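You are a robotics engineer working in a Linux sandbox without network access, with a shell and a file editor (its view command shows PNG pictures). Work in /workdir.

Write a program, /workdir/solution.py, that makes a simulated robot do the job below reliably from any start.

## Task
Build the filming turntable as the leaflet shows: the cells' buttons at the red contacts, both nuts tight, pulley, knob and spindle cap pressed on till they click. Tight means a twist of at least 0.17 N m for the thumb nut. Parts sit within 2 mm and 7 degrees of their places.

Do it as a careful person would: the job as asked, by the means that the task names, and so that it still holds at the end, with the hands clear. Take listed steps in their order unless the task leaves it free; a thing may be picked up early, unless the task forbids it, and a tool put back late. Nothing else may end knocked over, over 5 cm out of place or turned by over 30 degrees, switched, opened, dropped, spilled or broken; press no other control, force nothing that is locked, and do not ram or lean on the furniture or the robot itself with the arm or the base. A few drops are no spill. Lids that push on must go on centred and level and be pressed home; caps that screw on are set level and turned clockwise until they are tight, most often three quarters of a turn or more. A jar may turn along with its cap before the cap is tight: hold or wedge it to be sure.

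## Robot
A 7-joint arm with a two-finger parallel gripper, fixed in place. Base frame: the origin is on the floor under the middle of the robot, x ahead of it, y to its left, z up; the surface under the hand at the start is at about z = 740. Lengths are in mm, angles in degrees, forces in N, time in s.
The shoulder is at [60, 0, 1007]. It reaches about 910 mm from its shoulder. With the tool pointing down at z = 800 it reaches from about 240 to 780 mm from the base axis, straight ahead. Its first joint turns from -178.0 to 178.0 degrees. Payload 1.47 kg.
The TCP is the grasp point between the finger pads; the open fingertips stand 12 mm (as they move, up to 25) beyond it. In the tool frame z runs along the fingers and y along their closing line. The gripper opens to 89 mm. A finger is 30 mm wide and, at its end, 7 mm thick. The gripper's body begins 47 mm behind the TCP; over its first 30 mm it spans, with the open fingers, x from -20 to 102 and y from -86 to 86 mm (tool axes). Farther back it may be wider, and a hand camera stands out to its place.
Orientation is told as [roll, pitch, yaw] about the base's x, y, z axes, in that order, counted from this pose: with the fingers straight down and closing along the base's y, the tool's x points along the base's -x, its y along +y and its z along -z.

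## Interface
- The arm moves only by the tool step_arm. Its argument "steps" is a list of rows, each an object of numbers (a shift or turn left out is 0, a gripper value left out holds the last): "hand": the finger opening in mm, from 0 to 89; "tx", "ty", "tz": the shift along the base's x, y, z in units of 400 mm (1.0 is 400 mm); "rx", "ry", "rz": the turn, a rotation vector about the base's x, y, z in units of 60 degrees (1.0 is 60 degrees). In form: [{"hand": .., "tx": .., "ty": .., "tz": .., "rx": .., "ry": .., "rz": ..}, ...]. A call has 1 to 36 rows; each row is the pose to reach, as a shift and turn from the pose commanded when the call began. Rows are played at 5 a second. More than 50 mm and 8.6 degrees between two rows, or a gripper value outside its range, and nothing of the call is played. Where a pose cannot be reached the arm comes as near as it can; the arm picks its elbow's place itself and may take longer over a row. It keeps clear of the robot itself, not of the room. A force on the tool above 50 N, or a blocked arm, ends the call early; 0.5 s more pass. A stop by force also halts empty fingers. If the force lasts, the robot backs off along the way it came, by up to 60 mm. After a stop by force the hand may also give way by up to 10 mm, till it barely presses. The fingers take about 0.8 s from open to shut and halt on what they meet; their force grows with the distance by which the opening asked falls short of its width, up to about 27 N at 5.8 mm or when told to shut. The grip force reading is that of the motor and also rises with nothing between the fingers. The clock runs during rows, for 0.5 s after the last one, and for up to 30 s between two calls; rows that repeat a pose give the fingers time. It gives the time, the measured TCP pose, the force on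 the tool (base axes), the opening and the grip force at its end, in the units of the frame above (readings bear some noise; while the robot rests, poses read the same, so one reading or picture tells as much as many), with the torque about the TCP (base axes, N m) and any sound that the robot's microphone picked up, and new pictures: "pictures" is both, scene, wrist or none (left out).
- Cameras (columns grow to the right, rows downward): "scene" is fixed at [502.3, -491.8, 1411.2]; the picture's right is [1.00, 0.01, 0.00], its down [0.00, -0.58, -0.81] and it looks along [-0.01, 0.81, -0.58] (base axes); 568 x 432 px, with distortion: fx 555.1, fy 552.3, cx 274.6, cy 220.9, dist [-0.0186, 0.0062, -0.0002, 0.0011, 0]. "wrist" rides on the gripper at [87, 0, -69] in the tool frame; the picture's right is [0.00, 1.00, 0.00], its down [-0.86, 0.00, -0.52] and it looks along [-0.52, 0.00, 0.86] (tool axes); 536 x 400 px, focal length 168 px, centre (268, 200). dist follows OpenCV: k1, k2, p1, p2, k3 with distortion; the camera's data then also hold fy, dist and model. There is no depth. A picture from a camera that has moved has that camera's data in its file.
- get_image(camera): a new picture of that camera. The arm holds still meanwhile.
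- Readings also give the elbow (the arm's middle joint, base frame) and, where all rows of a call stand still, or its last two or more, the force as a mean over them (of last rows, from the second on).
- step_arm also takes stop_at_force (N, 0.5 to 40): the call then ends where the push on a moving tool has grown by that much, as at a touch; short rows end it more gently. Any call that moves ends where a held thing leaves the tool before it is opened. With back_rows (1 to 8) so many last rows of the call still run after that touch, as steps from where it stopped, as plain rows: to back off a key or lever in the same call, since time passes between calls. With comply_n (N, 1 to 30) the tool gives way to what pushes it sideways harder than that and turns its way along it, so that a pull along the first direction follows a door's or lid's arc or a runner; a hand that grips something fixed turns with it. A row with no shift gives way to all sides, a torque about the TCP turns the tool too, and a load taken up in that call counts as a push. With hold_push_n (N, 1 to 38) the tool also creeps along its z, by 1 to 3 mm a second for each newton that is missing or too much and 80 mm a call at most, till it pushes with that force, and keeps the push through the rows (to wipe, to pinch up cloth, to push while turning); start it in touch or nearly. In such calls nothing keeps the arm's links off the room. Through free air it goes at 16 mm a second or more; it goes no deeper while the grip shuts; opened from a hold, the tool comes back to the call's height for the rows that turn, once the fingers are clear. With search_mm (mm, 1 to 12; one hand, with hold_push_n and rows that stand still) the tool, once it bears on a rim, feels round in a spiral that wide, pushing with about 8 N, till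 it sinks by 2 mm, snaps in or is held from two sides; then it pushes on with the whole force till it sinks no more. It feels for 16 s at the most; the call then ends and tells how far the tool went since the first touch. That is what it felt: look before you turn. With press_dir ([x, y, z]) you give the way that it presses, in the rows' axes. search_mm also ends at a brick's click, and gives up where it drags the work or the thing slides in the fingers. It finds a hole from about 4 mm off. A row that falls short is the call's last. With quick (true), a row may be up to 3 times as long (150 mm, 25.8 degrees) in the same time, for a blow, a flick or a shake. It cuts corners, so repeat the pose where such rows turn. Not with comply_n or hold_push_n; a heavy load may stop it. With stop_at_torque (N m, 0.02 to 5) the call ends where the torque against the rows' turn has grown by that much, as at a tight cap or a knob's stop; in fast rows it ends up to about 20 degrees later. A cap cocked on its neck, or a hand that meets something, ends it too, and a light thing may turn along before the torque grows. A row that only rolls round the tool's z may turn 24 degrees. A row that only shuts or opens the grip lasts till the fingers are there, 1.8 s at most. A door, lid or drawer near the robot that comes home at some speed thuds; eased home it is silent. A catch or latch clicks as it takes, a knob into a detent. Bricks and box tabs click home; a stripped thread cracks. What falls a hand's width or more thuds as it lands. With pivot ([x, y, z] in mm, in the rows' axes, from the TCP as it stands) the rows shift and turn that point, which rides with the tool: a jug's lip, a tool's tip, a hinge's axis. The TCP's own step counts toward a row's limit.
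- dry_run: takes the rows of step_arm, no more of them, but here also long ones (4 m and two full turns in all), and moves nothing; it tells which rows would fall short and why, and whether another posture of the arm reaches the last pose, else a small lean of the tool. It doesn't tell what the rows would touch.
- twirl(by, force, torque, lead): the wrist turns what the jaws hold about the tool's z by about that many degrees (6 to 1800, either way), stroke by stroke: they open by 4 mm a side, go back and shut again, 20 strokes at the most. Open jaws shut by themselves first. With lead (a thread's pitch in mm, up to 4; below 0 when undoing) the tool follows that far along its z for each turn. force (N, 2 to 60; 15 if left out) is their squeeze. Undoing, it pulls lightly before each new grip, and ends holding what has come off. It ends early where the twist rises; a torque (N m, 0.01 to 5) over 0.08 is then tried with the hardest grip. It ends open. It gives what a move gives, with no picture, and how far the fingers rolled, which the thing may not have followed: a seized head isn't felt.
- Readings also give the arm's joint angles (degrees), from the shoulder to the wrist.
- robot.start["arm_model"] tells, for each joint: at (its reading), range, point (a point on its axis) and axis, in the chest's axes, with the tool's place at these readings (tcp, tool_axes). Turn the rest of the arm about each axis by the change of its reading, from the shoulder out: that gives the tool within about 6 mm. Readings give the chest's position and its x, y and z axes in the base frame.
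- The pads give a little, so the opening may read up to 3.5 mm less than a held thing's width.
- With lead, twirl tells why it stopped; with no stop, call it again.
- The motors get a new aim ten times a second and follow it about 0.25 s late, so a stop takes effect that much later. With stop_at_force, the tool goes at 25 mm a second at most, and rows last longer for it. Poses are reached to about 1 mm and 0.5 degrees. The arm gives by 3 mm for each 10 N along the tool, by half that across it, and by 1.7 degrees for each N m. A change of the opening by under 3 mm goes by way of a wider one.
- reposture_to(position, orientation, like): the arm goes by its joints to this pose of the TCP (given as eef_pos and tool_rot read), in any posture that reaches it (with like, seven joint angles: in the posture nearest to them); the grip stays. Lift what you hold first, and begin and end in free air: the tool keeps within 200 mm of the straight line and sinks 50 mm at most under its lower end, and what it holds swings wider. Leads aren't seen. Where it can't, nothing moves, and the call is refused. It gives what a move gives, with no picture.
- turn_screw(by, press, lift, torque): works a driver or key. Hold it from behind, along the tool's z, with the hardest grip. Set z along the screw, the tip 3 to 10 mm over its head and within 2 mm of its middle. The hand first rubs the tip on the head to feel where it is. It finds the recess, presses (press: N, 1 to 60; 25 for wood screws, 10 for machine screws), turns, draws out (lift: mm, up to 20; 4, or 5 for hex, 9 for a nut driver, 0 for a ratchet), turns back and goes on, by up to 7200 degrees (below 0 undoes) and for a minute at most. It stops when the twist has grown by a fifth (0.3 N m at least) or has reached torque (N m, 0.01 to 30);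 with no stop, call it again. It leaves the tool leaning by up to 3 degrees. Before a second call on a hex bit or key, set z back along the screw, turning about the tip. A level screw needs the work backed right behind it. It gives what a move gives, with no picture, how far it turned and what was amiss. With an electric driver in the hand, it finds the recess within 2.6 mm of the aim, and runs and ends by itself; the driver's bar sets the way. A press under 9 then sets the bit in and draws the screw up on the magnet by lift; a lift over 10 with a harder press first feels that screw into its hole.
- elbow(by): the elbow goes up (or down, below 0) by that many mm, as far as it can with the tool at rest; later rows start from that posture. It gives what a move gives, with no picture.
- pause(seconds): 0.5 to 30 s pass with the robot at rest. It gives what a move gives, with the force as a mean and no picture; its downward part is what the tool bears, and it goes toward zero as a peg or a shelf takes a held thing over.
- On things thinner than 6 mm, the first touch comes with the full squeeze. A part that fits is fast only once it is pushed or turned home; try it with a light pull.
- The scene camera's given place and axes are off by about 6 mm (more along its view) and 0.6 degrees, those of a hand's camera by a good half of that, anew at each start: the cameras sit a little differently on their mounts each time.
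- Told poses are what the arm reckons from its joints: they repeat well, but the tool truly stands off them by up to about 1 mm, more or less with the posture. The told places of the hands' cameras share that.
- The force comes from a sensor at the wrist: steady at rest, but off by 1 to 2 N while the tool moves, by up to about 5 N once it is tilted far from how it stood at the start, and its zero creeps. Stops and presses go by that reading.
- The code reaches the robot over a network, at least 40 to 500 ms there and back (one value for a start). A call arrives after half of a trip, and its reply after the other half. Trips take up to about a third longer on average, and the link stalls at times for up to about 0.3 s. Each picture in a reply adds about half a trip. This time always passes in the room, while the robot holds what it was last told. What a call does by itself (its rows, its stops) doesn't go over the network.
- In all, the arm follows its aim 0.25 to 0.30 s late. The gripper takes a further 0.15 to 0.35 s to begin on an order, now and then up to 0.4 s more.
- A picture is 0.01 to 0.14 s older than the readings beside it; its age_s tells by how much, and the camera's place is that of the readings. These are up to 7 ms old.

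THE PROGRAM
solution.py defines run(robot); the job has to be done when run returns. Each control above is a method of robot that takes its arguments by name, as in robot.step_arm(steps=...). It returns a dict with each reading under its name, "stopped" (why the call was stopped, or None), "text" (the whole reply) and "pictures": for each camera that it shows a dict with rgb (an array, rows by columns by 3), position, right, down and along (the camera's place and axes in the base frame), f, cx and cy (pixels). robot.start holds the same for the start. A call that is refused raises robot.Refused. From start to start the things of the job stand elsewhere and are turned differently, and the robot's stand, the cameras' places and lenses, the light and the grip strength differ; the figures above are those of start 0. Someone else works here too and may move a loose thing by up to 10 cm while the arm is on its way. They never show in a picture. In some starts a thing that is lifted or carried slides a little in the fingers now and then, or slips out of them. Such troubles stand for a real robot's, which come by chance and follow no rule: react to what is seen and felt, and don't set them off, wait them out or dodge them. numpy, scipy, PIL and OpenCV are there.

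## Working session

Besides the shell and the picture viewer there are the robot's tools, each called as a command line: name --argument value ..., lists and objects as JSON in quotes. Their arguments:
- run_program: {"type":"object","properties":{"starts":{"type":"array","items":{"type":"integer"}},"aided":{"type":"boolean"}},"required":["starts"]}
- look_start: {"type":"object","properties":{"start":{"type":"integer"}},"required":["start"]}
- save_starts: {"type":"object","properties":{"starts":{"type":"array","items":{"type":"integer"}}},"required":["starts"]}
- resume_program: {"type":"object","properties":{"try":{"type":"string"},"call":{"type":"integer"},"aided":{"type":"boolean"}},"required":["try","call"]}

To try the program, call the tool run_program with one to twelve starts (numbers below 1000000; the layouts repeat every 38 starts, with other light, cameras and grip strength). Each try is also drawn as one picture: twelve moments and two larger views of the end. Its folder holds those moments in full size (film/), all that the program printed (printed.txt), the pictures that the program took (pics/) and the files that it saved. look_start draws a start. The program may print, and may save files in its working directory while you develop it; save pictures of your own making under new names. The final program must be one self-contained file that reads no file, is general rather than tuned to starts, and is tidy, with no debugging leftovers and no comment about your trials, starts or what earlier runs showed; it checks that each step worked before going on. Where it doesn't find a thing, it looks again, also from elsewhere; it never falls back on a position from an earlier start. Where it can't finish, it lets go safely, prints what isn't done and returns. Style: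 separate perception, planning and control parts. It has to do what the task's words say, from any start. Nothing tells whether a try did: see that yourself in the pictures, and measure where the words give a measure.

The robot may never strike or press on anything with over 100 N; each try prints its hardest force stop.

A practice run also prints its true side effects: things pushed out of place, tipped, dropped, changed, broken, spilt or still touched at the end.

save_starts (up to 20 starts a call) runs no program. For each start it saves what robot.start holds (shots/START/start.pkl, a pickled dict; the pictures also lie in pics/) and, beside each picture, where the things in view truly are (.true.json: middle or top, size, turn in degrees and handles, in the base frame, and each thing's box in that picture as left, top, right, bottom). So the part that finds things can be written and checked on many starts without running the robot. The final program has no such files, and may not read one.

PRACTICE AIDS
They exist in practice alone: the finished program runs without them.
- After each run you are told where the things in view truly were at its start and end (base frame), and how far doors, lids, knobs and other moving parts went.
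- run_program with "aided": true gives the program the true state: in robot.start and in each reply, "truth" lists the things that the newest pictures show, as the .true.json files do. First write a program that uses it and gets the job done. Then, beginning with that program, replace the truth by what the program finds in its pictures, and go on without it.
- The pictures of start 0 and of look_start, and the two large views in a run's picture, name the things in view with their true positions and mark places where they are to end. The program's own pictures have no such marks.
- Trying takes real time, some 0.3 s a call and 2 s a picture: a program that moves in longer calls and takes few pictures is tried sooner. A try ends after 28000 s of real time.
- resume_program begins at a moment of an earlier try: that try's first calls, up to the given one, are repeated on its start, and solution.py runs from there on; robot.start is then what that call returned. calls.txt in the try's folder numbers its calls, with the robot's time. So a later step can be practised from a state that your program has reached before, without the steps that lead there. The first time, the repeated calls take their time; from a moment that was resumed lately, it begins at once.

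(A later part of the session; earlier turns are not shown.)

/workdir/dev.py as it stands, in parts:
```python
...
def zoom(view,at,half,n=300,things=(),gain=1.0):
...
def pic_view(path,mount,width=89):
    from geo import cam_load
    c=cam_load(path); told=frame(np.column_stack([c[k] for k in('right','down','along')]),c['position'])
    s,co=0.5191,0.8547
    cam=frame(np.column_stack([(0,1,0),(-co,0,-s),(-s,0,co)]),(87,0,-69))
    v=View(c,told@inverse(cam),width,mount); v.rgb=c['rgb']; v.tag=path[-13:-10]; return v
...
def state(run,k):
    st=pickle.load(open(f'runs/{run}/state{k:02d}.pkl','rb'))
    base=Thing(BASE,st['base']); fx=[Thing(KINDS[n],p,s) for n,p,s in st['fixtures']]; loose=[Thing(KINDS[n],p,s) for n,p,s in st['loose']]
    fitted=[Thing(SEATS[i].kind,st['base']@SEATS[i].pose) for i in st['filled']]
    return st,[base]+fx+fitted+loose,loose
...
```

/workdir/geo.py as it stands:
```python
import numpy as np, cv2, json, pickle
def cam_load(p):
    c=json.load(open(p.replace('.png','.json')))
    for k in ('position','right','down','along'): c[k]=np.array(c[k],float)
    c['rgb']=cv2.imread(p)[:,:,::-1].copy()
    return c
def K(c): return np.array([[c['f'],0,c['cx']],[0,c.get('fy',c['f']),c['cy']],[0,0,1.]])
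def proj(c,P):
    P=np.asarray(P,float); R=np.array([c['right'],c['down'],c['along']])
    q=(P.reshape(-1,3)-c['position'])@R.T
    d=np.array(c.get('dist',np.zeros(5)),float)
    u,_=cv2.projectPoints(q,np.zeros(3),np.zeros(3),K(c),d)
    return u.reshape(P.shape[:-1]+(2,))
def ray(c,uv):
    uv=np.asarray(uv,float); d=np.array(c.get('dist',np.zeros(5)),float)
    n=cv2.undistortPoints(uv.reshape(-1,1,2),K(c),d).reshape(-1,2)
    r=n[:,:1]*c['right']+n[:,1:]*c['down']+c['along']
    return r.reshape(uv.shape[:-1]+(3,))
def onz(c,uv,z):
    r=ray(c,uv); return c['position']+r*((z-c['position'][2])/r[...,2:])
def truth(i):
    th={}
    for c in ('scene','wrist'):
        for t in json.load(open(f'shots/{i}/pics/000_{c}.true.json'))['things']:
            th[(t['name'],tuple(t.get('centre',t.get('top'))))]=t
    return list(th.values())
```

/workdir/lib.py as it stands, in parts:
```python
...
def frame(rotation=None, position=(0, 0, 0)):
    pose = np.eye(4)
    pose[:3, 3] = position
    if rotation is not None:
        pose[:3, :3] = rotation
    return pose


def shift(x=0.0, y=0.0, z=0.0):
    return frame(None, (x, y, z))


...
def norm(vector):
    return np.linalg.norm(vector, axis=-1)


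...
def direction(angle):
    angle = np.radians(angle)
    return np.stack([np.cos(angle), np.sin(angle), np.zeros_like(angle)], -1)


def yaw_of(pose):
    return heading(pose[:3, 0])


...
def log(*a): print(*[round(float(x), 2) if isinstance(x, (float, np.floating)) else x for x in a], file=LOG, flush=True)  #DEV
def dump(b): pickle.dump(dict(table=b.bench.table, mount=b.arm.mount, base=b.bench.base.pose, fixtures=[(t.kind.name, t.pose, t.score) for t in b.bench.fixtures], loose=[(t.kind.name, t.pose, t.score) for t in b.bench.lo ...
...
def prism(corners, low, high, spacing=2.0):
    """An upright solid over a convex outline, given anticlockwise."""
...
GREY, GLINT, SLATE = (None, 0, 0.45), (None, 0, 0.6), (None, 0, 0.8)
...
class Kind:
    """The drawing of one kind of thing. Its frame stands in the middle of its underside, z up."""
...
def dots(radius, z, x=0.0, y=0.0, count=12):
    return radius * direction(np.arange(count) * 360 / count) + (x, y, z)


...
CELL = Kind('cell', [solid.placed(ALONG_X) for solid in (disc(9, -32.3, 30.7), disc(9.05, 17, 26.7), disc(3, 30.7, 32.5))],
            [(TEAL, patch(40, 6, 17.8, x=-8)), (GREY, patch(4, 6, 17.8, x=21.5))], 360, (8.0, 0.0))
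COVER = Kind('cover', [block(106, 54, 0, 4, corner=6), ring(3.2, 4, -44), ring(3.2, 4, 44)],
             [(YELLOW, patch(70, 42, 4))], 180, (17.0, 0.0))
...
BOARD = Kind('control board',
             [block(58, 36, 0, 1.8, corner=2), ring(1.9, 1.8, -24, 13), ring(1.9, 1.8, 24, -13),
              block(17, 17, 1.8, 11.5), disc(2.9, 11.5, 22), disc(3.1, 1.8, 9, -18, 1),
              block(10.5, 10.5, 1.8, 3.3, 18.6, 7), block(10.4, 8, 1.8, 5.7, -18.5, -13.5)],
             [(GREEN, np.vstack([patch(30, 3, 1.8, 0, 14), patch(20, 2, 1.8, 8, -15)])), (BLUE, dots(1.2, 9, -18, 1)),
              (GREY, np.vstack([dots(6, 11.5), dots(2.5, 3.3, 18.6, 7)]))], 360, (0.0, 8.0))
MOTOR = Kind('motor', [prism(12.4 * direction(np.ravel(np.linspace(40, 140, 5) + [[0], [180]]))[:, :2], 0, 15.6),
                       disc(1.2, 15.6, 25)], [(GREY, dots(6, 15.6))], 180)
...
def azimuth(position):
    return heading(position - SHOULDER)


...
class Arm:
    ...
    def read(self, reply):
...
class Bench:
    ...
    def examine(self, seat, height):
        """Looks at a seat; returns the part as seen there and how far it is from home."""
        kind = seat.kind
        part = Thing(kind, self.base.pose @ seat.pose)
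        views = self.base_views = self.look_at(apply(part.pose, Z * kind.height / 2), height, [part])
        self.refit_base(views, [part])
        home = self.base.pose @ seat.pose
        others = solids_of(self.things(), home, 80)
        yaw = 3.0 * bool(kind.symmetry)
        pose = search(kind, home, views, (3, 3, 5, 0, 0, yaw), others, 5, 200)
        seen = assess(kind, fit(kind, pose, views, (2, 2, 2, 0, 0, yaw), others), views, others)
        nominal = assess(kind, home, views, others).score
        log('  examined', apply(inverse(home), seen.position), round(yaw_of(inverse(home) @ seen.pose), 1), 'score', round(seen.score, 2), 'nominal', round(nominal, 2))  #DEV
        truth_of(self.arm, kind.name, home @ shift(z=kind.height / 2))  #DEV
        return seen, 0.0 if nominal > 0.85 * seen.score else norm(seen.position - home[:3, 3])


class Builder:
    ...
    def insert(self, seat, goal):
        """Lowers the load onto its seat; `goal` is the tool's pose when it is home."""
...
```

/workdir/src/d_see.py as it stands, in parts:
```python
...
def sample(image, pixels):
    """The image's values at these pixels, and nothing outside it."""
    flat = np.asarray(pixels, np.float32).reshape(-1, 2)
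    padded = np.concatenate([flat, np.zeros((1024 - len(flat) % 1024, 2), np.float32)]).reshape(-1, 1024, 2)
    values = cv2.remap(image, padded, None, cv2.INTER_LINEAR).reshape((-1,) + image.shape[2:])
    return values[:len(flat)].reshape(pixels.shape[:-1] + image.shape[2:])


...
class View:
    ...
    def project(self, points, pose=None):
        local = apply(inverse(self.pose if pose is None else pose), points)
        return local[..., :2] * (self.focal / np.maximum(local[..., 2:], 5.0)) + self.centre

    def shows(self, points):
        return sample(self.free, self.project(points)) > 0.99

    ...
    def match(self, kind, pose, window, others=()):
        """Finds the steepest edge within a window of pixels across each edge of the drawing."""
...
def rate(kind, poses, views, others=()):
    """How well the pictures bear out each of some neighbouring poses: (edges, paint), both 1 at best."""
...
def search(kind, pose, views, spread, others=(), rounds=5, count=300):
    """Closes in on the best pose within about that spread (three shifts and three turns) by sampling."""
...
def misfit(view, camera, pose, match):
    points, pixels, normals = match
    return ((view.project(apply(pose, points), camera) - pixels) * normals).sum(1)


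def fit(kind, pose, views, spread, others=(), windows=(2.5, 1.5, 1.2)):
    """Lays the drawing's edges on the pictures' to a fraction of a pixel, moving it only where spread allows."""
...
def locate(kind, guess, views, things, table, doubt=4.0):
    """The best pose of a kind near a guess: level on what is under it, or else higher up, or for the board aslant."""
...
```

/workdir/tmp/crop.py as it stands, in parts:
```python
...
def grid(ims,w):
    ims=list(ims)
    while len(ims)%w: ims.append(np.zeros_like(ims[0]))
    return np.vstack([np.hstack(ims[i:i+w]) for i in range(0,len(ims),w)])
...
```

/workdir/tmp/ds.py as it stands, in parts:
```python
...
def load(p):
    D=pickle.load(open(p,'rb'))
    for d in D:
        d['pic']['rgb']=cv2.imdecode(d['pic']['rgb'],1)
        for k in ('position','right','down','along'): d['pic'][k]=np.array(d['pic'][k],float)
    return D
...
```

View /workdir/tmp/o.png

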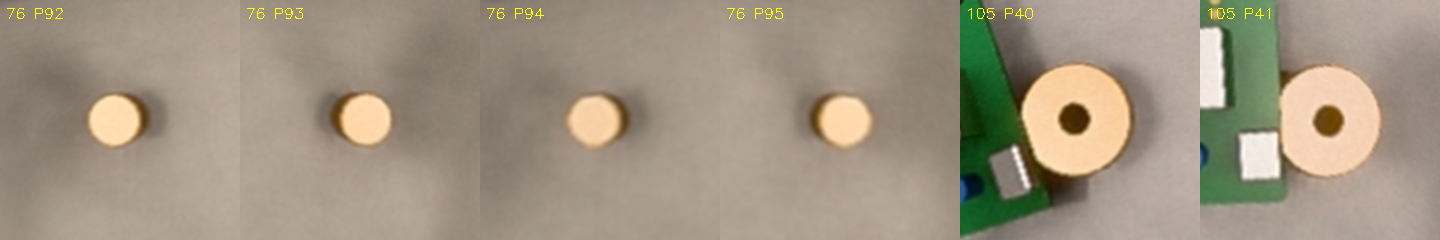

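```bash
cd /workdir && export OMP_NUM_THREADS=1 OPENBLAS_NUM_THREADS=1; cat > tmp/k1.py <<'E'
import sys; sys.path.insert(0,'.')
from tmp.c1 import *
out=[]
for run in sorted(os.path.basename(p) for p in glob.glob('runs/02[01]_*')) if (os:=__import__('os')) else []:
    if not os.path.exists(f'runs/{run}/state00.pkl'): continue
    st,things,loose=state(run,0)
    # pictures before each 'seen' line
    last=[]; done=set(); paths=sorted(glob.glob(f'runs/{run}/pics/*_wrist.png'))
    for l in open(f'runs/{run}/log.txt'):
        m=re.match(r'\s+[\d.]+ P(\d+) ',l)
        if m: last=(last+[int(m[1])])[-2:]
        m=re.match(r'  seen (.*?) \[(.*?)\] \[(.*?)\] (\S+) (\d+)',l)
        if m and norm(np.array([float(x) for x in m[3].split()]))<2.5 and m[5]=='0':
            k=KINDS[m[1]]; p=np.array([float(x) for x in m[2].split()])
            if k in (CELL,BOARD,COVER) or not any(t.kind is k and norm(t.position-p)<4 for t in loose): continue
            for P in last:
                if (P,m[1],tuple(p.round())) in done: continue
                done.add((P,m[1],tuple(p.round())))
                v=pic_view(paths[P],st['mount']); colour,spots=k.paint[0]; pts=spots+p
                if not v.shows(pts).all(): continue
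                t=np.median(sample(v.tones,v.project(pts)),0); rgb=np.median(sample(v.rgb.astype(np.float32),v.project(pts)),0)
                e,pa=rate(k,shift(*p)[None],[v])
                out.append((k.name,run[4:],P,t,rgb,e[0],pa[0]))
pickle.dump(out,open('tmp/tones.pkl','wb'))
E
python tmp/k1.py; python - <<'E'
import pickle,numpy as np
o=pickle.load(open('/workdir/tmp/tones.pkl','rb'))
for k in sorted({x[0] for x in o}):
    a=[x for x in o if x[0]==k]; h=np.array([np.degrees(np.arctan2(x[3][2],x[3][1])) for x in a]); s=np.array([np.hypot(*x[3][1:3]) for x in a]); p=np.array([x[6] for x in a]); e=np.array([x[5] for x in a])
    print(k,len(a),'hue',np.percentile(h,[0,10,50,90,100]).round(),'sat',np.percentile(s,[0,10,50,100]).round(2),'paint',np.percentile(p,[0,10,50]).round(2),'edges',np.percentile(e,[0,10,50]).round(2))
a=sorted([x for x in o if x[0] in('thumb nut','pulley')],key=lambda x:x[6]); seen={}
for x in a:
    if seen.setdefault(x[1],0)<3 and x[6]<.8: seen[x[1]]+=1; print(x[0],x[1],x[2],'b %.2f h %.0f s %.2f'%(x[3][0],np.degrees(np.arctan2(x[3][2],x[3][1])),np.hypot(*x[3][1:3])),x[4].round(),'e %.2f p %.2f'%x[5:])
E
```

```text
ball 194 hue [-165. -150. -145. -135.  144.] sat [0.   0.03 0.15 0.25] paint [0.12 0.48 0.88] edges [0.29 0.47 0.67]
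drive wheel 30 hue [-150. -146. -143. -141. -139.] sat [0.41 0.43 0.57 0.96] paint [0.99 0.99 0.99] edges [0.89 0.9  0.93]
idler wheel 48 hue [15. 22. 29. 36. 37.] sat [0.33 0.51 0.79 1.28] paint [0.77 0.92 0.98] edges [0.83 0.86 0.88]
knob 64 hue [-9. -6.  0.  5.  9.] sat [0.37 0.48 0.69 1.34] paint [0.78 0.9  0.98] edges [0.85 0.88 0.91]
motor 36 hue [-157. -154. -145.    2.   47.] sat [0.01 0.02 0.12 0.25] paint [0.68 0.83 0.92] edges [0.29 0.35 0.47]
platter 21 hue [-151.  -95.   17.   30.  137.] sat [0.01 0.01 0.03 0.09] paint [0.88 0.92 0.96] edges [0.77 0.81 0.85]
pulley 64 hue [23. 31. 42. 58. 99.] sat [0.04 0.06 0.16 0.96] paint [0.18 0.24 0.79] edges [0.71 0.77 0.82]
riser 31 hue [17. 23. 26. 32. 36.] sat [0.2  0.28 0.39 0.7 ] paint [0.43 0.85 0.96] edges [0.88 0.89 0.92]
spindle cap 68 hue [-174. -159.   41.   48.  153.] sat [0.01 0.03 0.07 0.13] paint [0.89 0.94 0.96] edges [0.47 0.72 0.84]
thrust bearing 30 hue [-171. -163. -143.   22.  135.] sat [0.   0.01 0.05 0.19] paint [0.82 0.87 0.97] edges [0.69 0.84 0.89]
thumb nut 74 hue [-178.   27.   46.   70.  175.] sat [0.02 0.04 0.15 1.02] paint [0.04 0.36 0.71] edges [0.6  0.77 0.92]
thumb nut start105 41 b 5.45 h 27 s 0.02 [246. 211. 182.] e 0.67 p 0.04
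thumb nut start105 97 b 5.41 h 28 s 0.02 [236. 202. 175.] e 0.89 p 0.05
thumb nut start105 145 b 5.46 h 29 s 0.02 [251. 215. 187.] e 0.89 p 0.13
thumb nut start76 44 b 5.40 h 28 s 0.04 [245. 203. 163.] e 0.92 p 0.14
pulley start76 92 b 5.46 h 57 s 0.04 [255. 221. 176.] e 0.83 p 0.18
pulley start106 101 b 5.37 h 23 s 0.09 [219. 198. 171.] e 0.71 p 0.18
pulley start85 116 b 5.39 h 47 s 0.05 [235. 202. 167.] e 0.79 p 0.22
pulley start76 242 b 5.41 h 34 s 0.06 [247. 208. 166.] e 0.82 p 0.23
thumb nut start42 41 b 5.43 h 39 s 0.07 [246. 207. 174.] e 0.88 p 0.31
thumb nut start97 81 b 5.49 h -166 s 0.02 [255. 224. 189.] e 0.92 p 0.34
thumb nut start111 65 b 5.47 h 46 s 0.08 [253. 221. 183.] e 0.92 p 0.37
thumb nut start97 74 b 5.39 h 30 s 0.11 [239. 201. 166.] e 0.92 p 0.39
thumb nut start85 43 b 5.35 h 43 s 0.10 [236. 193. 150.] e 0.92 p 0.43
thumb nut start113 54 b 5.49 h 116 s 0.11 [255. 246. 178.] e 0.93 p 0.43
thumb nut start98 41 b 5.43 h 28 s 0.13 [248. 210. 174.] e 0.90 p 0.44
thumb nut start81 43 b 5.46 h 64 s 0.12 [255. 230. 171.] e 0.93 p 0.45
thumb nut start42 48 b 5.49 h 115 s 0.04 [255. 227. 192.] e 0.88 p 0.45
thumb nut start113 47 b 5.37 h 55 s 0.14 [255. 208. 140.] e 0.79 p 0.51
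thumb nut start85 51 b 5.30 h 44 s 0.11 [224. 183. 141.] e 0.93 p 0.51
thumb nut start113 55 b 5.50 h 175 s 0.04 [255. 230. 195.] e 0.90 p 0.52
thumb nut start106 50 b 5.30 h 35 s 0.13 [224. 188. 138.] e 0.91 p 0.53
thumb nut start102 43 b 5.50 h 40 s 0.02 [255. 231. 194.] e 0.91 p 0.53
pulley start111 99 b 5.50 h 62 s 0.13 [255. 236. 189.] e 0.78 p 0.56
thumb nut start102 50 b 5.47 h 38 s 0.12 [254. 224. 179.] e 0.93 p 0.58
thumb nut start102 44 b 5.51 h 72 s 0.05 [255. 238. 194.] e 0.92 p 0.60
thumb nut start98 40 b 5.33 h 39 s 0.15 [236. 193. 142.] e 0.91 p 0.63
thumb nut start106 44 b 5.30 h 39 s 0.16 [229. 189. 134.] e 0.93 p 0.64
thumb nut start50 44 b 5.50 h 48 s 0.14 [255. 236. 191.] e 0.91 p 0.66
thumb nut start111 58 b 5.47 h 43 s 0.16 [255. 224. 182.] e 0.93 p 0.69
pulley start50 100 b 5.48 h 42 s 0.16 [248. 227. 187.] e 0.81 p 0.70
pulley start98 89 b 5.47 h 40 s 0.16 [255. 223. 179.] e 0.84 p 0.70
thumb nut start48 42 b 5.37 h 43 s 0.18 [234. 207. 153.] e 0.93 p 0.71
pulley start50 101 b 5.52 h 58 s 0.16 [254. 245. 193.] e 0.82 p 0.72
thumb nut start48 49 b 5.39 h 41 s 0.18 [236. 210. 158.] e 0.92 p 0.75
pulley start81 85 b 5.54 h 66 s 0.14 [254. 250. 203.] e 0.79 p 0.79
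thumb nut start81 51 b 5.57 h -169 s 0.13 [254. 254. 224.] e 0.86 p 0.79
pulley start52 89 b 5.54 h 47 s 0.16 [254. 247. 204.] e 0.80 p 0.79
thumb nut start52 40 b 5.47 h 49 s 0.19 [254. 233. 170.] e 0.93 p 0.79
```

```bash
cd /workdir && export OMP_NUM_THREADS=1 OPENBLAS_NUM_THREADS=1; python - <<'E'
import pickle,numpy as np
o=pickle.load(open('/workdir/tmp/tones.pkl','rb'))
for k in sorted({x[0] for x in o}):
    a=[x for x in o if x[0]==k]; print(k,np.percentile([x[3][0] for x in a],[0,10,50,90,100]).round(2))
E
for r in 85 106 113; do awk '/== motor/{f=1} /== knob/{f=0} f' runs/021_start$r/log.txt | grep -v "^     " | grep -E "plan|gripped|TRUTH|slide|depth|seen motor|base \[" | cut -c1-170 | head -9; echo; done
```

```text
ball [4.85 5.32 5.49 5.58 5.62]
drive wheel [4.77 4.86 4.99 5.21 5.37]
idler wheel [4.59 4.8  5.03 5.26 5.41]
knob [4.02 4.56 4.91 5.09 5.3 ]
motor [5.33 5.45 5.58 5.62 5.62]
platter [4.43 4.68 4.86 5.06 5.14]
pulley [4.8  5.2  5.4  5.49 5.57]
riser [4.21 4.51 4.77 4.98 5.22]
spindle cap [4.88 5.35 5.5  5.59 5.62]
thrust bearing [4.93 5.47 5.56 5.61 5.62]
thumb nut [3.92 5.2  5.39 5.51 5.57]
  seen motor [444.6  301.53 739.7 ] [ 0.12 -0.59  0.  ] 0.63 0
  plan 5.02 [489.07  37.04 771.86  -0.     0.   -87.18] [680.22  45.27 781.86  -0.    -0.    86.93] [-9.    0.   32.16] 24.8
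  TRUTH small motor [ 0.69  0.22 -0.2 ] yaw 179 tilt 0
  gripped [-0.31 -0.13  0.27] width 24.8 24.8
  slide 3.25 0 0.31 still [0.09] best 3.25 0 0.31
  TRUTH small motor [ 1.05 -0.63 -3.31] yaw 178 tilt 3
  shows base [0.74 0.96] [-0.08  0.48  0.  ]
  base [-0.3   0.3  -0.53] -0.0 [0.6  0.7  0.76]
  slide 0.0 0 0.21 still [0.21] best 5.0 0 0.25

  seen motor [388.62 378.36 741.  ] [-0.17 -0.28  0.  ] 0.62 0
  plan 4.84 [496.21  48.16 773.16  -0.    -0.    57.16] [694.28  38.36 783.16  -0.     0.   -80.57] [ 9.   -0.   32.16] 24.8
  TRUTH small motor [ 0.33 -0.58 -1.5 ] yaw -1 tilt 0
  gripped [0.22 0.29 0.14] width 24.8 24.8
  slide 0.0 0 0.42 still [0.42] best 2.5 0 0.5
  TRUTH small motor [ 1.01 -0.23 -1.42] yaw -1 tilt 0
  shows base [0.77 0.93] [ 0.49 -0.14  0.  ]
  base [ 0.02 -0.08 -0.36] -0.06 [0.67 0.66 0.73]
  depth [0.12 0.42 6.1 ] []

  seen motor [443.92 315.7  739.7 ] [-0.12 -0.01  0.  ] 0.47 0
  plan 4.63 [488.11  39.55 771.86  -0.     0.    -6.58] [657.35  44.82 781.86  -0.     0.   -89.55] [ 9.    0.   32.16] 24.8
  TRUTH small motor [ 0.53 -1.14 -0.2 ] yaw 175 tilt 0
  gripped [ 0.03  0.08 -0.18] width 24.9 24.8
  slide 0.0 0 0.41 still [0.41] best 0.75 0 0.43
  TRUTH small motor [2.02 0.77 0.74] yaw 174 tilt 0
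  shows base [0.74 0.92] [0.14 0.17 0.  ]
  base [0.03 0.04 0.02] 0.03 [0.66 0.66 0.68]
  depth [-0.2   0.29  5.32] []
```

```bash
cd /workdir && export OMP_NUM_THREADS=1 OPENBLAS_NUM_THREADS=1; cat > tmp/k2.py <<'E'
import sys,os; sys.path.insert(0,'.')
from tmp.c1 import *
def sightings(name,pat='runs/02[01]_*'):
    """(run, thing pose as seen, two views, truth line) for each inspect of a kind at its own step"""
    out=[]
    for run in sorted(os.path.basename(p) for p in glob.glob(pat)):
        if not os.path.exists(f'runs/{run}/state00.pkl'): continue
        st,things,loose=state(run,0); last=[]; paths=sorted(glob.glob(f'runs/{run}/pics/*_wrist.png')); step=''; W={}
        for l in open(f'runs/{run}/log.txt'):
            m=re.match(r'\s+[\d.]+ P(\d+) .* w ([\d.]+)',l)
            if m: last=(last+[int(m[1])])[-2:]; W[int(m[1])]=float(m[2])
            if l.startswith('=='): step=l
            m=re.match(r'  seen (.*?) \[(.*?)\] \[(.*?)\] (\S+) (\d+)',l)
            if m and m[1]==name and name in step:
                k=KINDS[name]; p=np.array([float(x) for x in m[2].split()]); t=[t for t in loose if t.kind is k and norm(t.position-p)<4]
                if t: out.append((run,frame(t[0].pose[:3,:3],p),[pic_view(paths[P],st['mount'],W[P]) for P in last],[x for x in things if x is not t[0]],st['table'])); step=''
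    return out
if __name__=='__main__':
    S=sightings('motor'); ims=[]
    for run,pose,V,others,table in S[:9]:
        t=locate(MOTOR,pose,V,[],table,4.0)
        for v in V: ims.append(zoom(v,t.position+Z*10,22,260,[t] if len(ims)%2 else [],0.8))
    cv2.imwrite('tmp/o.png',grid(ims,6))
E
python tmp/k2.py
```

```text
(no output)
```

View /workdir/tmp/o.png

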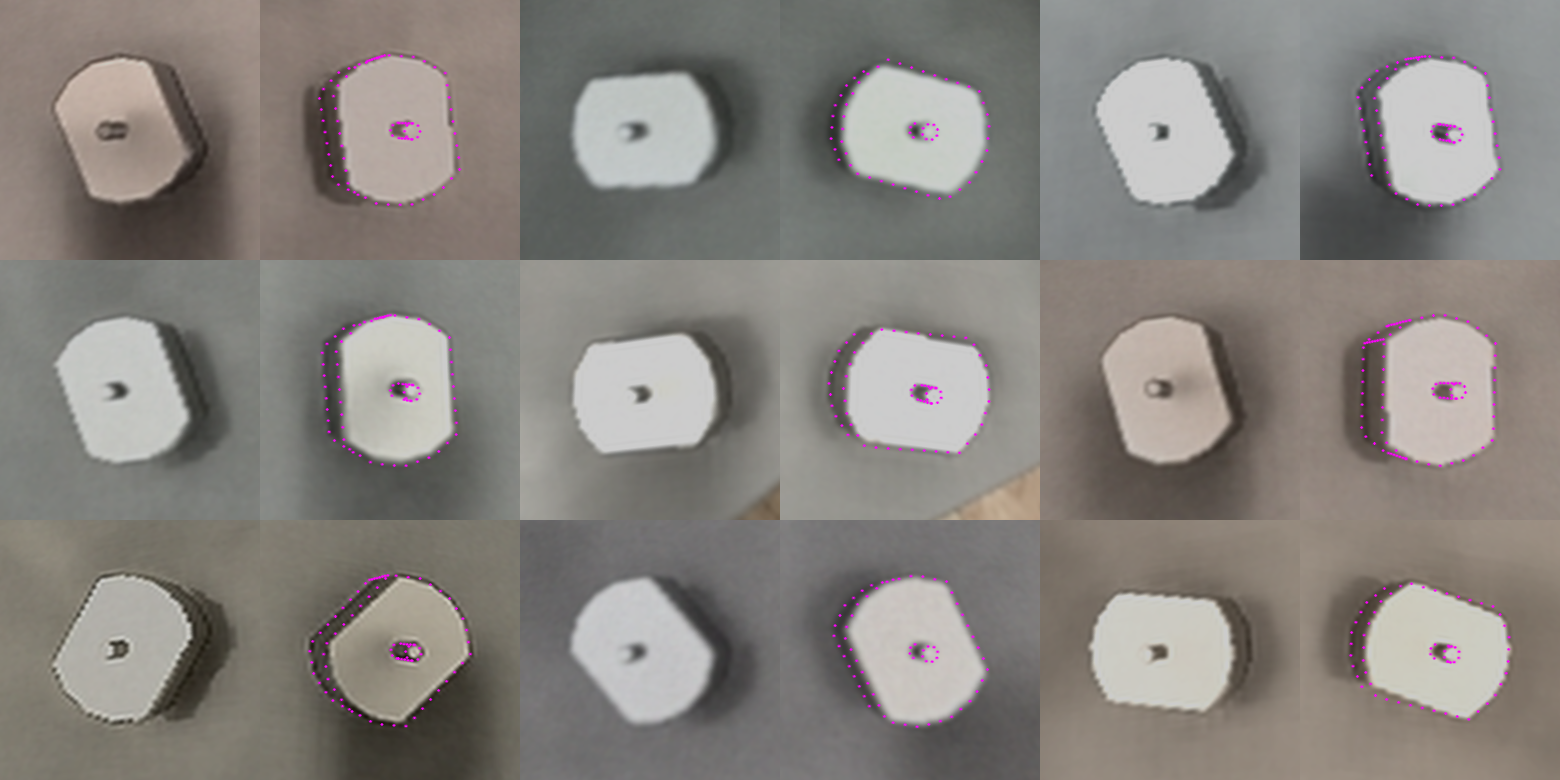

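```bash
cd /workdir && cat > tmp/st.sh <<'E'
#!/bin/bash
# per-run insertion record of one part: st.sh NAME [glob]
for f in /workdir/runs/${2:-0[12][0-9]_*}/log.txt; do python - "$1" "$f" <<'PY'
import sys,re
name,f=sys.argv[1:]; on=False; out=[]
for l in open(f):
    if l.startswith('=='): on=l[3:].startswith(name)
    if not on or l.startswith('     '): continue
    l=re.sub(r' +',' ',l).strip(); num=lambda s:[round(float(x),1) for x in s.split()]
    if l.startswith('plan'): b=re.findall(r'\[(.*?)\]',l); out.append('| tw%d/%d x%g w%s'%(num(b[0])[5],num(b[1])[5],num(b[2])[0],l.split()[-1]))
    elif l.startswith('depth'): out.append('d'+str(num(re.search(r'\[(.*?)\]',l)[1])).replace(' ',''))
    elif l.startswith('peck'): out.append('p')
    elif l.startswith('examined'): out.append('ex'+str(num(re.search(r'\[(.*?)\]',l)[1])).replace(' ','')+l.split(']')[1].split()[0])
if out: print(f.split('/')[-2],*out)
PY
done
E
chmod +x tmp/st.sh; tmp/st.sh motor | cut -c1-250; echo; tmp/st.sh pulley "02*" | cut -c1-200
```

```text
014_start6 | tw-82/79 x-9 w32.16]
015_start6 | tw-77/80 x-9 w32.16] d[-0.6,0.4,7.6] d[-0.2,-0.6,2.9] d[1.7,-1.4,3.2] d[-2.7,-1.1,0.4] ex[3.9,-0.1,2.7]-4.9
016_start24 | tw42/-84 x9 w24.8 d[-0.6,0.7,0.2] ex[-0.5,0.1,0.2]1.3
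017_start0 | tw-34/87 x-9 w24.8
017_start8 | tw66/83 x-9 w24.8 d[0.3,-0.4,-0.1] ex[0.0,-0.5,-0.7]-1.0
020_start42 | tw-73/-78 x9 w24.8 d[-0.1,0.3,6.2] d[-0.1,-0.3,-0.6] ex[-0.6,-0.2,0.0]1.0
020_start48 | tw-10/-71 x9 w24.8 d[0.2,-0.1,6.2] d[0.9,-1.2,-0.1] ex[-0.1,-0.1,0.2]4.2
020_start50 | tw-70/89 x-9 w24.8 d[0.0,0.3,4.6] d[1.1,0.4,-1.5] ex[-0.5,0.5,0.7]-1.1
020_start52 | tw-75/86 x-9 w24.8 d[-0.2,0.4,6.0] d[-0.1,-1.1,-0.8] ex[0.2,-0.4,-0.2]-0.6
021_start102 | tw3/-89 x9 w24.8 d[0.3,1.0,6.0] d[0.8,-0.8,-0.1] ex[0.1,0.3,-0.4]-4.8
021_start105 | tw-82/77 x9 w24.8 d[0.4,-0.1,7.0] d[-1.4,0.6,0.2] ex[-0.1,0.4,-0.8]1.2
021_start106 | tw57/-80 x9 w24.8 d[0.1,0.4,6.1] d[-3.3,-1.0,1.9] ex[-3.3,-0.1,1.1]0.9 ex[-4.0,-0.1,3.7]0.4 | tw2/-80 x9 w24.8 d[0.3,1.1,6.0] d[-0.7,0.2,-0.6] ex[0.2,-0.5,-1.1]-3.7
021_start111 | tw-55/84 x-9 w24.8 d[-0.3,1.0,-0.0] ex[0.0,-0.3,0.2]-1.6
021_start113 | tw-6/-89 x9 w24.8 d[-0.2,0.3,5.3] d[-1.7,0.1,2.1] ex[-2.6,0.1,2.0]-6.2 ex[-3.1,0.1,3.9]-4.1 | tw-2/-89 x9 w24.8 d[-0.1,0.7,5.5] d[-2.1,-1.4,1.8] ex[-2.5,-0.5,2.0]-7.4 ex[-3.3,-0.5,4.2]-2.7 | tw-5/-89 x9 w24.8 d[0.2,0.8,-0.3] ex[0.0,0.4
021_start76 | tw-40/86 x-9 w24.8 d[0.1,0.3,5.8] d[0.3,-0.1,-0.4] ex[0.3,0.3,-0.1]-0.8
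021_start81 | tw-65/74 x-9 w24.8 d[0.3,0.6,-0.3] ex[-0.3,-0.3,-0.7]-0.6
021_start85 | tw-87/86 x-9 w24.8 | tw-1/86 x-9 w24.8 d[0.0,0.2,5.7] d[-2.4,-0.3,1.4] ex[-3.9,0.2,3.4]-2.7 ex[-3.8,0.1,2.7]-1.3 | tw-10/86 x-9 w24.8 d[-0.4,1.2,5.8] d[-0.3,0.1,-0.8] ex[0.0,-0.3,-0.7]4.5
021_start97 | tw0/82 x9 w24.8 | tw93/82 x9 w24.8 d[0.4,-0.3,-0.3] ex[0.0,0.4,-0.2]0.4
021_start98 | tw86/78 x-9 w24.8 d[-0.7,0.2,5.9] d[0.3,-0.1,-0.7] ex[-0.2,-0.4,-0.5]1.6

020_start42 | tw2/-78 x9 w12 d[-0.1,0.8,0.1] d[-0.1,0.8,0.1] d[-0.1,0.9,0.1] ex[0.7,0.4,-2.9]0.0
020_start48 | tw-3/-71 x9 w12 d[-0.1,0.7,8.0] d[-0.1,0.7,8.0] d[0.9,-1.1,-0.1] d[0.9,-1.1,-0.1] d[1.1,-0.9,-0.1] ex[-0.2,0.2,1.6]0.0
020_start50 | tw-6/89 x-9 w12 d[0.1,1.0,8.1] d[0.1,1.0,8.1] d[0.8,-0.1,0.0] d[0.8,-0.1,0.0] d[0.8,0.1,0.0] ex[-0.7,-0.0,1.3]-0.0
020_start52 | tw-1/86 x-9 w12 d[0.2,0.7,8.1] d[0.2,0.7,8.1] d[-0.1,-1.7,-1.0] d[-0.1,-1.7,-1.0] d[-0.2,-1.5,-1.0] ex[-0.2,-0.3,-0.1]0.0
021_start102 | tw0/-89 x9 w12 d[-0.3,1.1,7.8] d[-0.3,1.1,7.8] d[1.3,-1.4,-0.3] d[1.3,-1.4,-0.3] d[1.3,-1.1,-0.3] ex[0.2,-0.3,1.0]-0.0
021_start105 | tw2/77 x9 w12 d[0.4,-1.2,7.7] d[0.4,-1.2,7.7] d[-0.4,0.0,-0.1] d[-0.4,0.0,-0.1] d[-0.1,-0.3,-0.1] ex[0.7,0.2,1.7]0.0
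021_start106 | tw3/-80 x9 w12 d[0.3,1.0,8.2] d[0.3,1.0,8.2] d[-0.9,-0.2,0.0] d[-0.9,-0.2,0.0] d[-0.9,0.6,-0.1] ex[0.3,0.3,1.1]-0.0
021_start111 | tw0/84 x-9 w12 d[-0.2,0.7,0.3] d[-0.2,0.7,0.3] d[-0.4,0.7,0.3] ex[-1.1,0.2,-1.2]-0.0
021_start113 | tw-1/-89 x9 w12 d[0.7,0.7,-0.1] d[0.7,0.7,-0.1] d[0.7,0.8,-0.1] ex[-0.1,0.6,1.5]0.0
021_start81 | tw-2/74 x-9 w12 d[0.6,0.2,0.1] d[0.6,0.2,0.1] d[0.5,0.1,0.1] ex[-1.4,-0.4,-2.9]0.0
021_start85 | tw1/87 x-9 w12 d[-0.3,0.1,-0.2] d[-0.3,0.1,-0.2] d[-0.3,0.6,-0.2] ex[-0.1,0.5,-0.5]-0.0
021_start97 | tw6/82 x9 w12 d[-0.2,-0.4,-1.8] d[-0.2,-0.4,-1.8] d[-0.2,-0.7,-1.9] ex[0.7,-0.0,0.6]0.0
021_start98 | tw-16/78 x-9 w12 d[-0.9,0.4,7.5] d[-0.9,0.4,7.5] d[1.0,-0.4,-1.3] d[1.0,-0.4,-1.3] d[1.0,-0.1,-1.3] ex[1.4,0.3,-3.7]0.0
```

```bash
cd /workdir && cat > tmp/k3.py <<'E'
import re,glob,numpy as np,collections
np.set_printoptions(precision=2,suppress=True)
R=collections.defaultdict(list)
for f in sorted(glob.glob('runs/02[01]_*/log.txt')):
    L=open(f).read().splitlines(); m=[l for l in L if l.startswith('table')]
    if not m: continue
    yaw=np.radians(float(m[0].split(']')[1].split()[0])); name=None
    for i,l in enumerate(L):
        if l.startswith('=='): name=l[3:].split()[0]
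        if l.startswith('  base [') and i+3<len(L) and L[i+3].startswith('  depth') and L[i+1].startswith('     '):
            pos=lambda s:np.array([float(x) for x in re.search(r'\[(.*?)\]',s)[1].split()])
            d=pos(L[i+3]); c,s=np.cos(yaw),np.sin(yaw); goal=pos(L[i+2])-np.array([c*d[0]-s*d[1],s*d[0]+c*d[1],d[2]])
            u=goal[:2]-(60,0); r=np.hypot(*u); u/=r; t=np.array([-u[1],u[0]]); F=np.array([float(x) for x in re.search(r'F \[(.*?)\]',L[i+2])[1].split()])
            a=pos(L[i+1])-goal; b=pos(L[i+2])-goal
            R[name].append([a[:2]@u,a[:2]@t,b[:2]@u,b[:2]@t,F[2],r])
for k,v in R.items(): v=np.array(v); print(k,len(v),'mean',v.mean(0),'sd',v.std(0))
print(np.array(R['motor']))
E
python tmp/k3.py; awk '/== motor/{f=1} /== knob/{f=0} f' runs/021_start106/log.txt | sed -n 14,26p | cut -c1-330
```

```text
cell 28 mean [  0.03   0.03   0.41  -0.1    0.27 669.66] sd [ 0.3   0.32  0.35  0.31  0.52 47.27]
cover 14 mean [  0.05  -0.15   0.26  -0.24   0.64 671.8 ] sd [ 0.28  0.34  0.39  0.41  0.43 44.26]
thumb 28 mean [  0.07  -0.06   0.02  -0.23  -0.08 673.32] sd [ 0.37  0.31  0.31  0.38  0.66 45.29]
thrust 14 mean [  0.1    0.04   0.17   0.02   0.7  642.71] sd [ 0.27  0.22  0.25  0.21  0.38 45.65]
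control 13 mean [ -0.03  -0.04   0.18  -0.02   0.78 619.79] sd [ 0.24  0.17  0.25  0.28  0.41 52.58]
motor 18 mean [  0.04   0.04   0.52   0.05   0.73 648.42] sd [ 0.38  0.32  0.34  0.27  0.47 40.48]
knob 14 mean [  0.09   0.02   0.31   0.03   0.79 621.57] sd [ 0.34  0.27  0.26  0.24  0.65 50.92]
pulley 13 mean [  0.28  -0.08   0.68   0.02   1.04 644.39] sd [ 0.27  0.37  0.33  0.39  0.61 43.12]
drive 13 mean [  0.5   -0.06   0.55  -0.05   0.66 645.29] sd [ 0.4   0.29  0.22  0.4   0.57 46.66]
idler 13 mean [  0.36  -0.2    0.47  -0.11   0.82 644.04] sd [ 0.49  0.35  0.39  0.47  0.57 43.61]
ball 52 mean [  0.54  -0.04   0.59  -0.06   0.19 647.11] sd [ 0.36  0.34  0.43  0.34  0.58 60.39]
platter 13 mean [  0.37  -0.16   0.35  -0.08  -1.08 644.25] sd [ 0.49  0.41  0.4   0.36  1.11 46.05]
spindle 13 mean [  0.33  -0.18   0.37  -0.06   1.04 645.2 ] sd [ 0.42  0.44  0.48  0.41  0.67 46.4 ]
riser 13 mean [  0.34  -0.01   0.72   0.08   0.92 645.19] sd [ 0.68  0.58  0.52  0.56  0.6  46.82]
[[ -0.07   0.34   0.25   0.1    1.3  591.99]
 [ -0.05  -0.06   0.02  -0.25   0.7  574.26]
 [  0.2   -0.51   0.26  -0.01   1.6  681.16]
 [  0.48  -0.27   0.38   0.22   1.1  576.  ]
 [ -0.2   -0.44   0.99  -0.27   0.5  665.8 ]
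 [ -0.05   0.41   0.17   0.34   0.7  635.53]
 [ -0.24   0.23   0.43  -0.05   0.5  694.2 ]
 [  0.67  -0.2    1.09  -0.15   0.7  694.13]
 [  0.13  -0.07   0.98   0.19   0.5  678.28]
 [ -0.56   0.2    0.29   0.2    0.9  657.39]
 [  0.26   0.08   0.69   0.08   0.5  657.42]
 [  0.22  -0.3    0.85  -0.23   0.2  657.47]
 [  0.05  -0.18   0.33  -0.14   0.   604.51]
 [ -0.26  -0.26   0.5   -0.45   1.8  693.35]
 [  0.04   0.4    0.18  -0.03   0.9  680.35]
 [  0.98   0.28   1.19   0.35   0.7  680.12]
 [ -0.56   0.45   0.35   0.39   0.5  653.29]
 [ -0.27   0.56   0.39   0.67   0.1  596.39]]
     881.0  [389.8 369.8 793.4] w 24.8 24.9 F [-0.2  0.  -0.4] T [ 0.01 -0.03  0.  ] 
     887.5 P75 [604.4 430.9 823.2] w 24.8 24.7 F [-0.6 -0.5 -0.4] T [ 0.06 -0.08  0.  ] 
  slide 0.0 0 0.42 still [0.42] best 2.5 0 0.5
  TRUTH small motor [ 1.01 -0.23 -1.42] yaw -1 tilt 0
  shows base [0.77 0.93] [ 0.49 -0.14  0.  ]
  base [ 0.02 -0.08 -0.36] -0.06 [0.67 0.66 0.73]
     890.9  [603.9 431.  792.9] w 24.8 25.1 F [-0.1 -0.6 -0.4] T [ 0.08 -0.01  0.01] 
     893.0  [604.6 431.2 789.4] w 24.8 24.7 F [-0.6 -0.2  0.5] T [ 0.01 -0.07  0.01] stopped in row 7: the force on the tool changed by as much as was aske
  depth [0.12 0.42 6.1 ] []
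     901.3  [601.1 432.5 785.2] w 24.8 24.7 F [-0.5 -0.5  0.6] T [ 0.04 -0.01  0.01] stopped in row 5: it sank and bears again, or is held from two sides;  the tool went since the first touch: [-3.4, 1.3, -4.2]
  depth [-3.34 -0.97  1.9 ] []
     903.0  [602.  433.  784.3] w 29.2 0.1 F [1.1 0.2 0.3] T [-0.01 -0.08  0.  ] 
     905.2  [601.6 433.3 819.6] w 29.6 0.1 F [-0.5 -0.5 -0.3] T [ 0.06 -0.06  0.01] 
```

```bash
cd /workdir && export OMP_NUM_THREADS=1 OPENBLAS_NUM_THREADS=1; cat > tmp/k4.py <<'E'
import sys,os; sys.path.insert(0,'.')
from tmp.k2 import *
import geo
S=sightings('motor'); out=12.4*direction(np.ravel(np.linspace(40,140,5)+[[0],[180]]))[:,:2]
def outl(r,a,n=5): return r*direction(np.ravel(np.linspace(a,180-a,n)+[[0],[180]]))[:,:2]
P=[(GREY,dots(6,15.6))]
var={'cur':MOTOR,'top':Kind('m',[prism(out,15.6,15.6)],P,180),'top1':Kind('m',[prism(out,15.6,15.6,1.0)],P,180),'body':Kind('m',[prism(out,0,15.6)],P,180),
 'r12.2':Kind('m',[prism(outl(12.2,39,9),15.6,15.6,1.0)],P,180),'r12.4a43':Kind('m',[prism(outl(12.4,43,9),15.6,15.6,1.0)],P,180),'r12.4a38':Kind('m',[prism(outl(12.4,38,9),15.6,15.6,1.0)],P,180)}
for name,k in var.items():
    R=[]
    for run,pose,V,others,table in S:
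        T=[t for t in geo.truth(int(run.split('start')[1])%38) if 'motor' in t['name']]
        if not T: continue
        t=locate(k,pose,V,[],table,4.0); c=np.array(T[0]['centre'],float); u=direction(azimuth(c)); w=direction(azimuth(c)+90)
        f=fit(k,t.pose,V,(2,2,2,0,0,3))
        R.append([(t.position-c)@u,(t.position-c)@w,(yaw_of(t.pose)-T[0]['yaw']+90)%180-90,t.score,f[2,3]-table])
    R=np.array(R); print(name,len(R),R.mean(0),R.std(0),R[:,2].round(0))
print(T)
E
python tmp/k4.py
```

```text
cur 14 [-0.31  0.16  1.43  0.61 -0.98] [0.68 0.61 2.72 0.07 0.39] [ 3. -3.  2.  1.  5. -2.  5.  2.  6. -0. -1. -1.  2. -0.]
top 14 [-0.33  0.14  1.26  0.79 -1.1 ] [0.68 0.6  3.91 0.08 0.44] [ 7.  6.  0. -3. -4. -1.  6.  1.  6. -2. -1.  5.  2. -5.]
top1 14 [-0.35  0.16  1.37  0.8  -1.07] [0.66 0.59 3.56 0.08 0.42] [ 5.  6.  2.  1. -4.  3.  6.  2.  6. -1.  1. -4.  2. -5.]
body 14 [-0.4   0.15  1.1   0.74 -1.17] [0.66 0.62 2.1  0.07 0.4 ] [ 2.  0.  2.  2.  6. -1.  5.  2. -0. -1. -1. -0.  2. -1.]
r12.2 14 [-0.34  0.13  0.56  0.83 -0.97] [0.66 0.62 3.33 0.07 0.4 ] [ 6.  1.  2. -2. -4. -0. -5.  1.  6.  2.  1.  3.  2. -4.]
r12.4a43 14 [-0.61  0.1   0.11  0.8  -0.48] [0.73 0.6  0.49 0.07 0.44] [ 0.  1.  0. -0. -0. -1.  0.  1. -0.  1.  0. -0.  0. -0.]
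r12.4a38 14 [-0.32  0.09  1.16  0.72 -1.61] [0.61 0.61 7.19 0.08 0.56] [-6. -7.  8.  7. -7. -7.  9.  8. -8.  7.  6. -7.  6.  8.]
[{'name': 'small motor', 'centre': [241.0, 369.0, 752.0], 'size': [19.0, 25.0, 25.0], 'yaw': 150.0, 'tilt': 0, 'foot_top_z': [740.0, 765.0], 'box': [234, 177, 246, 190]}]
```

```bash
cd /workdir && export OMP_NUM_THREADS=1 OPENBLAS_NUM_THREADS=1; cat > tmp/k5.py <<'E'
import sys,os; sys.path.insert(0,'.')
from tmp.k2 import *
import geo
S=sightings('motor')
def outl(r,a,n=5): return r*direction(np.ravel(np.linspace(a,180-a,n)+[[0],[180]]))[:,:2]
P=[(GREY,dots(6,15.6))]
k0=Kind('m',[prism(outl(12.4,43,9),15.6,15.6,1.0)],P,180)
poses=[locate(k0,pose,V,[],table,4.0).pose for run,pose,V,others,table in S]
for h in (14.5,15.0,15.6):
  for r,fl in ((12.2,9.0),(12.2,9.25),(12.4,8.8),(12.4,9.0),(12.4,9.25),(12.6,9.0),(12.6,9.25)):
    k=Kind('m',[prism(outl(r,np.degrees(np.arccos(fl/r)),7),h,h,1.0)],P,180); E=[];Yw=[]
    for (run,pose,V,others,table),p in zip(S,poses):
        p=fit(k,p,V,(2,2,0,0,0,3)); E.append(np.median(np.abs(np.concatenate([misfit(v,v.pose,p,v.match(k,p,1.2)) for v in V]))))
        T=[t for t in geo.truth(int(run.split('start')[1])%38) if 'motor' in t['name']]; Yw.append((yaw_of(p)-T[0]['yaw']+90)%180-90)
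    print(h,r,fl,'res %.3f yaw sd %.2f'%(np.mean(E),np.std(Yw)))
E
python tmp/k5.py; for n in "control board" "cell cover" "teal cell"; do echo $n; grep -h -B1 "gripped" runs/02[01]_*/log.txt >/dev/null; grep -h -A1 "last look" runs/02[01]_*/log.txt | grep "TRUTH $n" | awk '{printf "%s ", $(NF-2)}'; echo; done
```

```text
14.5 12.2 9.0 res 0.278 yaw sd 0.82
14.5 12.2 9.25 res 0.240 yaw sd 0.84
14.5 12.4 8.8 res 0.295 yaw sd 1.13
14.5 12.4 9.0 res 0.295 yaw sd 0.90
14.5 12.4 9.25 res 0.283 yaw sd 0.79
14.5 12.6 9.0 res 0.284 yaw sd 0.91
14.5 12.6 9.25 res 0.254 yaw sd 0.85
15.0 12.2 9.0 res 0.264 yaw sd 0.67
15.0 12.2 9.25 res 0.232 yaw sd 0.60
15.0 12.4 8.8 res 0.278 yaw sd 1.52
15.0 12.4 9.0 res 0.282 yaw sd 0.66
15.0 12.4 9.25 res 0.241 yaw sd 0.58
15.0 12.6 9.0 res 0.256 yaw sd 0.69
15.0 12.6 9.25 res 0.224 yaw sd 0.71
15.6 12.2 9.0 res 0.264 yaw sd 0.52
15.6 12.2 9.25 res 0.267 yaw sd 0.92
15.6 12.4 8.8 res 0.267 yaw sd 1.61
15.6 12.4 9.0 res 0.264 yaw sd 0.57
15.6 12.4 9.25 res 0.262 yaw sd 0.70
15.6 12.6 9.0 res 0.215 yaw sd 0.49
15.6 12.6 9.25 res 0.232 yaw sd 0.64
control board
0 0 0 0 0 0 -1 0 0 0 0 0 0 0 -1 -1 -1 0 1 0 0 0 
cell cover
-180 180 -180 -180 -180 -180 -180 -180 -180 -180 -180 -180 -179 0 -180 
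teal cell
-1 -1 -2 -1 -1 -1 -1 -1 -1 -1 0 -1 0 -1 -1 -1 -1 -1 -1 -1 0 -1 -1 -1 -1 0 0 0 
```

```bash
cd /workdir && awk '/LOST cover/{f=1} /== thumb/{f=0} f' runs/021_start97/log.txt | grep -v "found .* \[\]" | cut -c1-150 | sed 's/F \[.*//' | grep -v "^     [ 0-9.]*  \[" | head -48; grep -B6 "LOST cover" runs/021_start97/log.txt | cut -c1-120 | grep -v "\[\]"
```

```text
  LOST cover from [661.75 355.93 756.65] at [527.2 474.9 837.8] call 77 [([576.0, 441.0, 751.0], 2)]
     263.2 P42 [430.5 430.6 870.6] w 88.8 0.1 
     265.4 P43 [362.6 480.6 870.7] w 88.8 0.2 
  shows base [0.72 0.96] [-0.16  0.02  0.  ]
     268.3 P44 [530.5 358.4 816.8] w 88.8 0.1 
     270.2 P45 [486.6 409.4 817. ] w 88.8 0.0 
  seen cover [575.19 440.36 749.47] [-0.11 -0.04  0.09] 0.95 0
  move aside cover
     274.2 P46 [530.8 358.3 817.3] w 88.8 0.0 
     276.2 P47 [486.9 409.2 817.5] w 88.8 0.1 
  seen cover [575.18 440.21 749.44] [-0.   -0.15 -0.03] 0.95 0
!! trouble the cover cannot be taken where it lies call 83
     280.9 P48 [430.6 430.3 870.5] w 88.8 0.2 
     283.2 P49 [362.6 480.3 870.5] w 88.8 0.1 
  shows base [0.67 0.96] [-0.32 -0.01  0.  ]
     286.1 P50 [530.9 357.8 816.7] w 88.8 0.2 
     288.1 P51 [486.7 409.2 817.2] w 88.8 0.1 
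  seen cover [575.25 440.31 749.49] [0.07 0.11 0.05] 0.95 0
  move aside cover
     292.1 P52 [530.9 358.1 817.6] w 88.8 0.0 
     294.1 P53 [487.1 409.1 817.3] w 88.8 0.1 
  seen cover [575.26 440.4  749.51] [0.01 0.09 0.01] 0.95 0
!! trouble the cover cannot be taken where it lies call 90
     298.9 P54 [431.  430.1 870.8] w 88.8 0.1 
     301.1 P55 [362.5 480.8 870.6] w 88.8 0.1 
  shows base [0.69 0.96] [-0.12  0.03  0.  ]
     304.7 P56 [ 69.5 518.5 873.2] w 88.8 0.2 
     307.0 P57 [188.  422.8 872.8] w 88.8 0.0 
     309.3 P58 [306.  332.7 872.9] w 88.8 0.1 
     311.5 P59 [426.5 246.1 872.8] w 88.8 0.1 
     313.8 P60 [553.3 160.9 872.8] w 88.8 0.1 
     316.2 P61 [717.7 261.  873. ] w 88.8 0.1 
     318.6 P62 [586.2 352.  872.9] w 88.8 0.0 
     320.8 P63 [457.5 444.8 872.9] w 88.8 0.0 
     323.3 P64 [317.1 549.4 872.6] w 88.8 0.1 
     325.8 P65 [177.1 658.7 872.8] w 88.8 0.2 
  fixtures [('leaflet', array([574.  , 619.63, 739.65]), np.float64(0.84)), ('tray', array([650.7 , 346.42, 739.65]), np.float64(0.62))]
     336.9 P66 [530.5 357.5 817.5] w 88.8 0.2 
     338.9 P67 [487.2 409.3 817.5] w 88.8 0.0 
  seen cover [575.3  440.34 749.62] [ 0.04 -0.06  0.11] 0.95 0
  plan 3.62 [677.82  40.51 771.98   0.     0.   -26.87] [633.99  60.56 797.01   0.     0.    75.28] [ 0.    0.   22.36] 54
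     341.6 P68 [575.1 440.1 802.4] w 76.0 0.1 
  last look 0.96 0.95
  TRUTH cell cover [ 0.81  0.43 -0.62] yaw 0 tilt 2
     348.9 P69 [574.8 439.9 773. ] w 54.0 28.2 
  gripped [ 0.53 -0.35  1.03] width 54.0 54
     356.9 P70 [371.7 551.9 824.6] w 54.0 27.6 
  slide 0.0 0 0.89 still [0.89] best 2.25 0 0.93
     253.5  [525.  477.1 838.1] w 58.0 0.2 F [ 0.4  0.6 -0.3] T [-0.1   0.05  0.  ] 
     256.0  [524.8 476.8 868. ] w 58.0 0.1 F [-0.1  0.4 -0.8] T [-0.05 -0.01  0.  ] 
     258.0 P40 [497.8 381.7 860.4] w 88.8 0.1 F [-0.2  0.6  0.1] T [-0.09 -0.04  0.01] 
  resync 2.97
     260.2 P41 [431.7 446.  860.3] w 88.8 0.1 F [-0.3  0.3 -0.1] T [-0.04 -0.04  0.  ] 
  found cover 0 [(array([575.3 , 440.4 , 749.38]), np.float64(0.93), 0)]
  LOST cover from [661.75 355.93 756.65] at [527.2 474.9 837.8] call 77 [([576.0, 441.0, 751.0], 2)]
```

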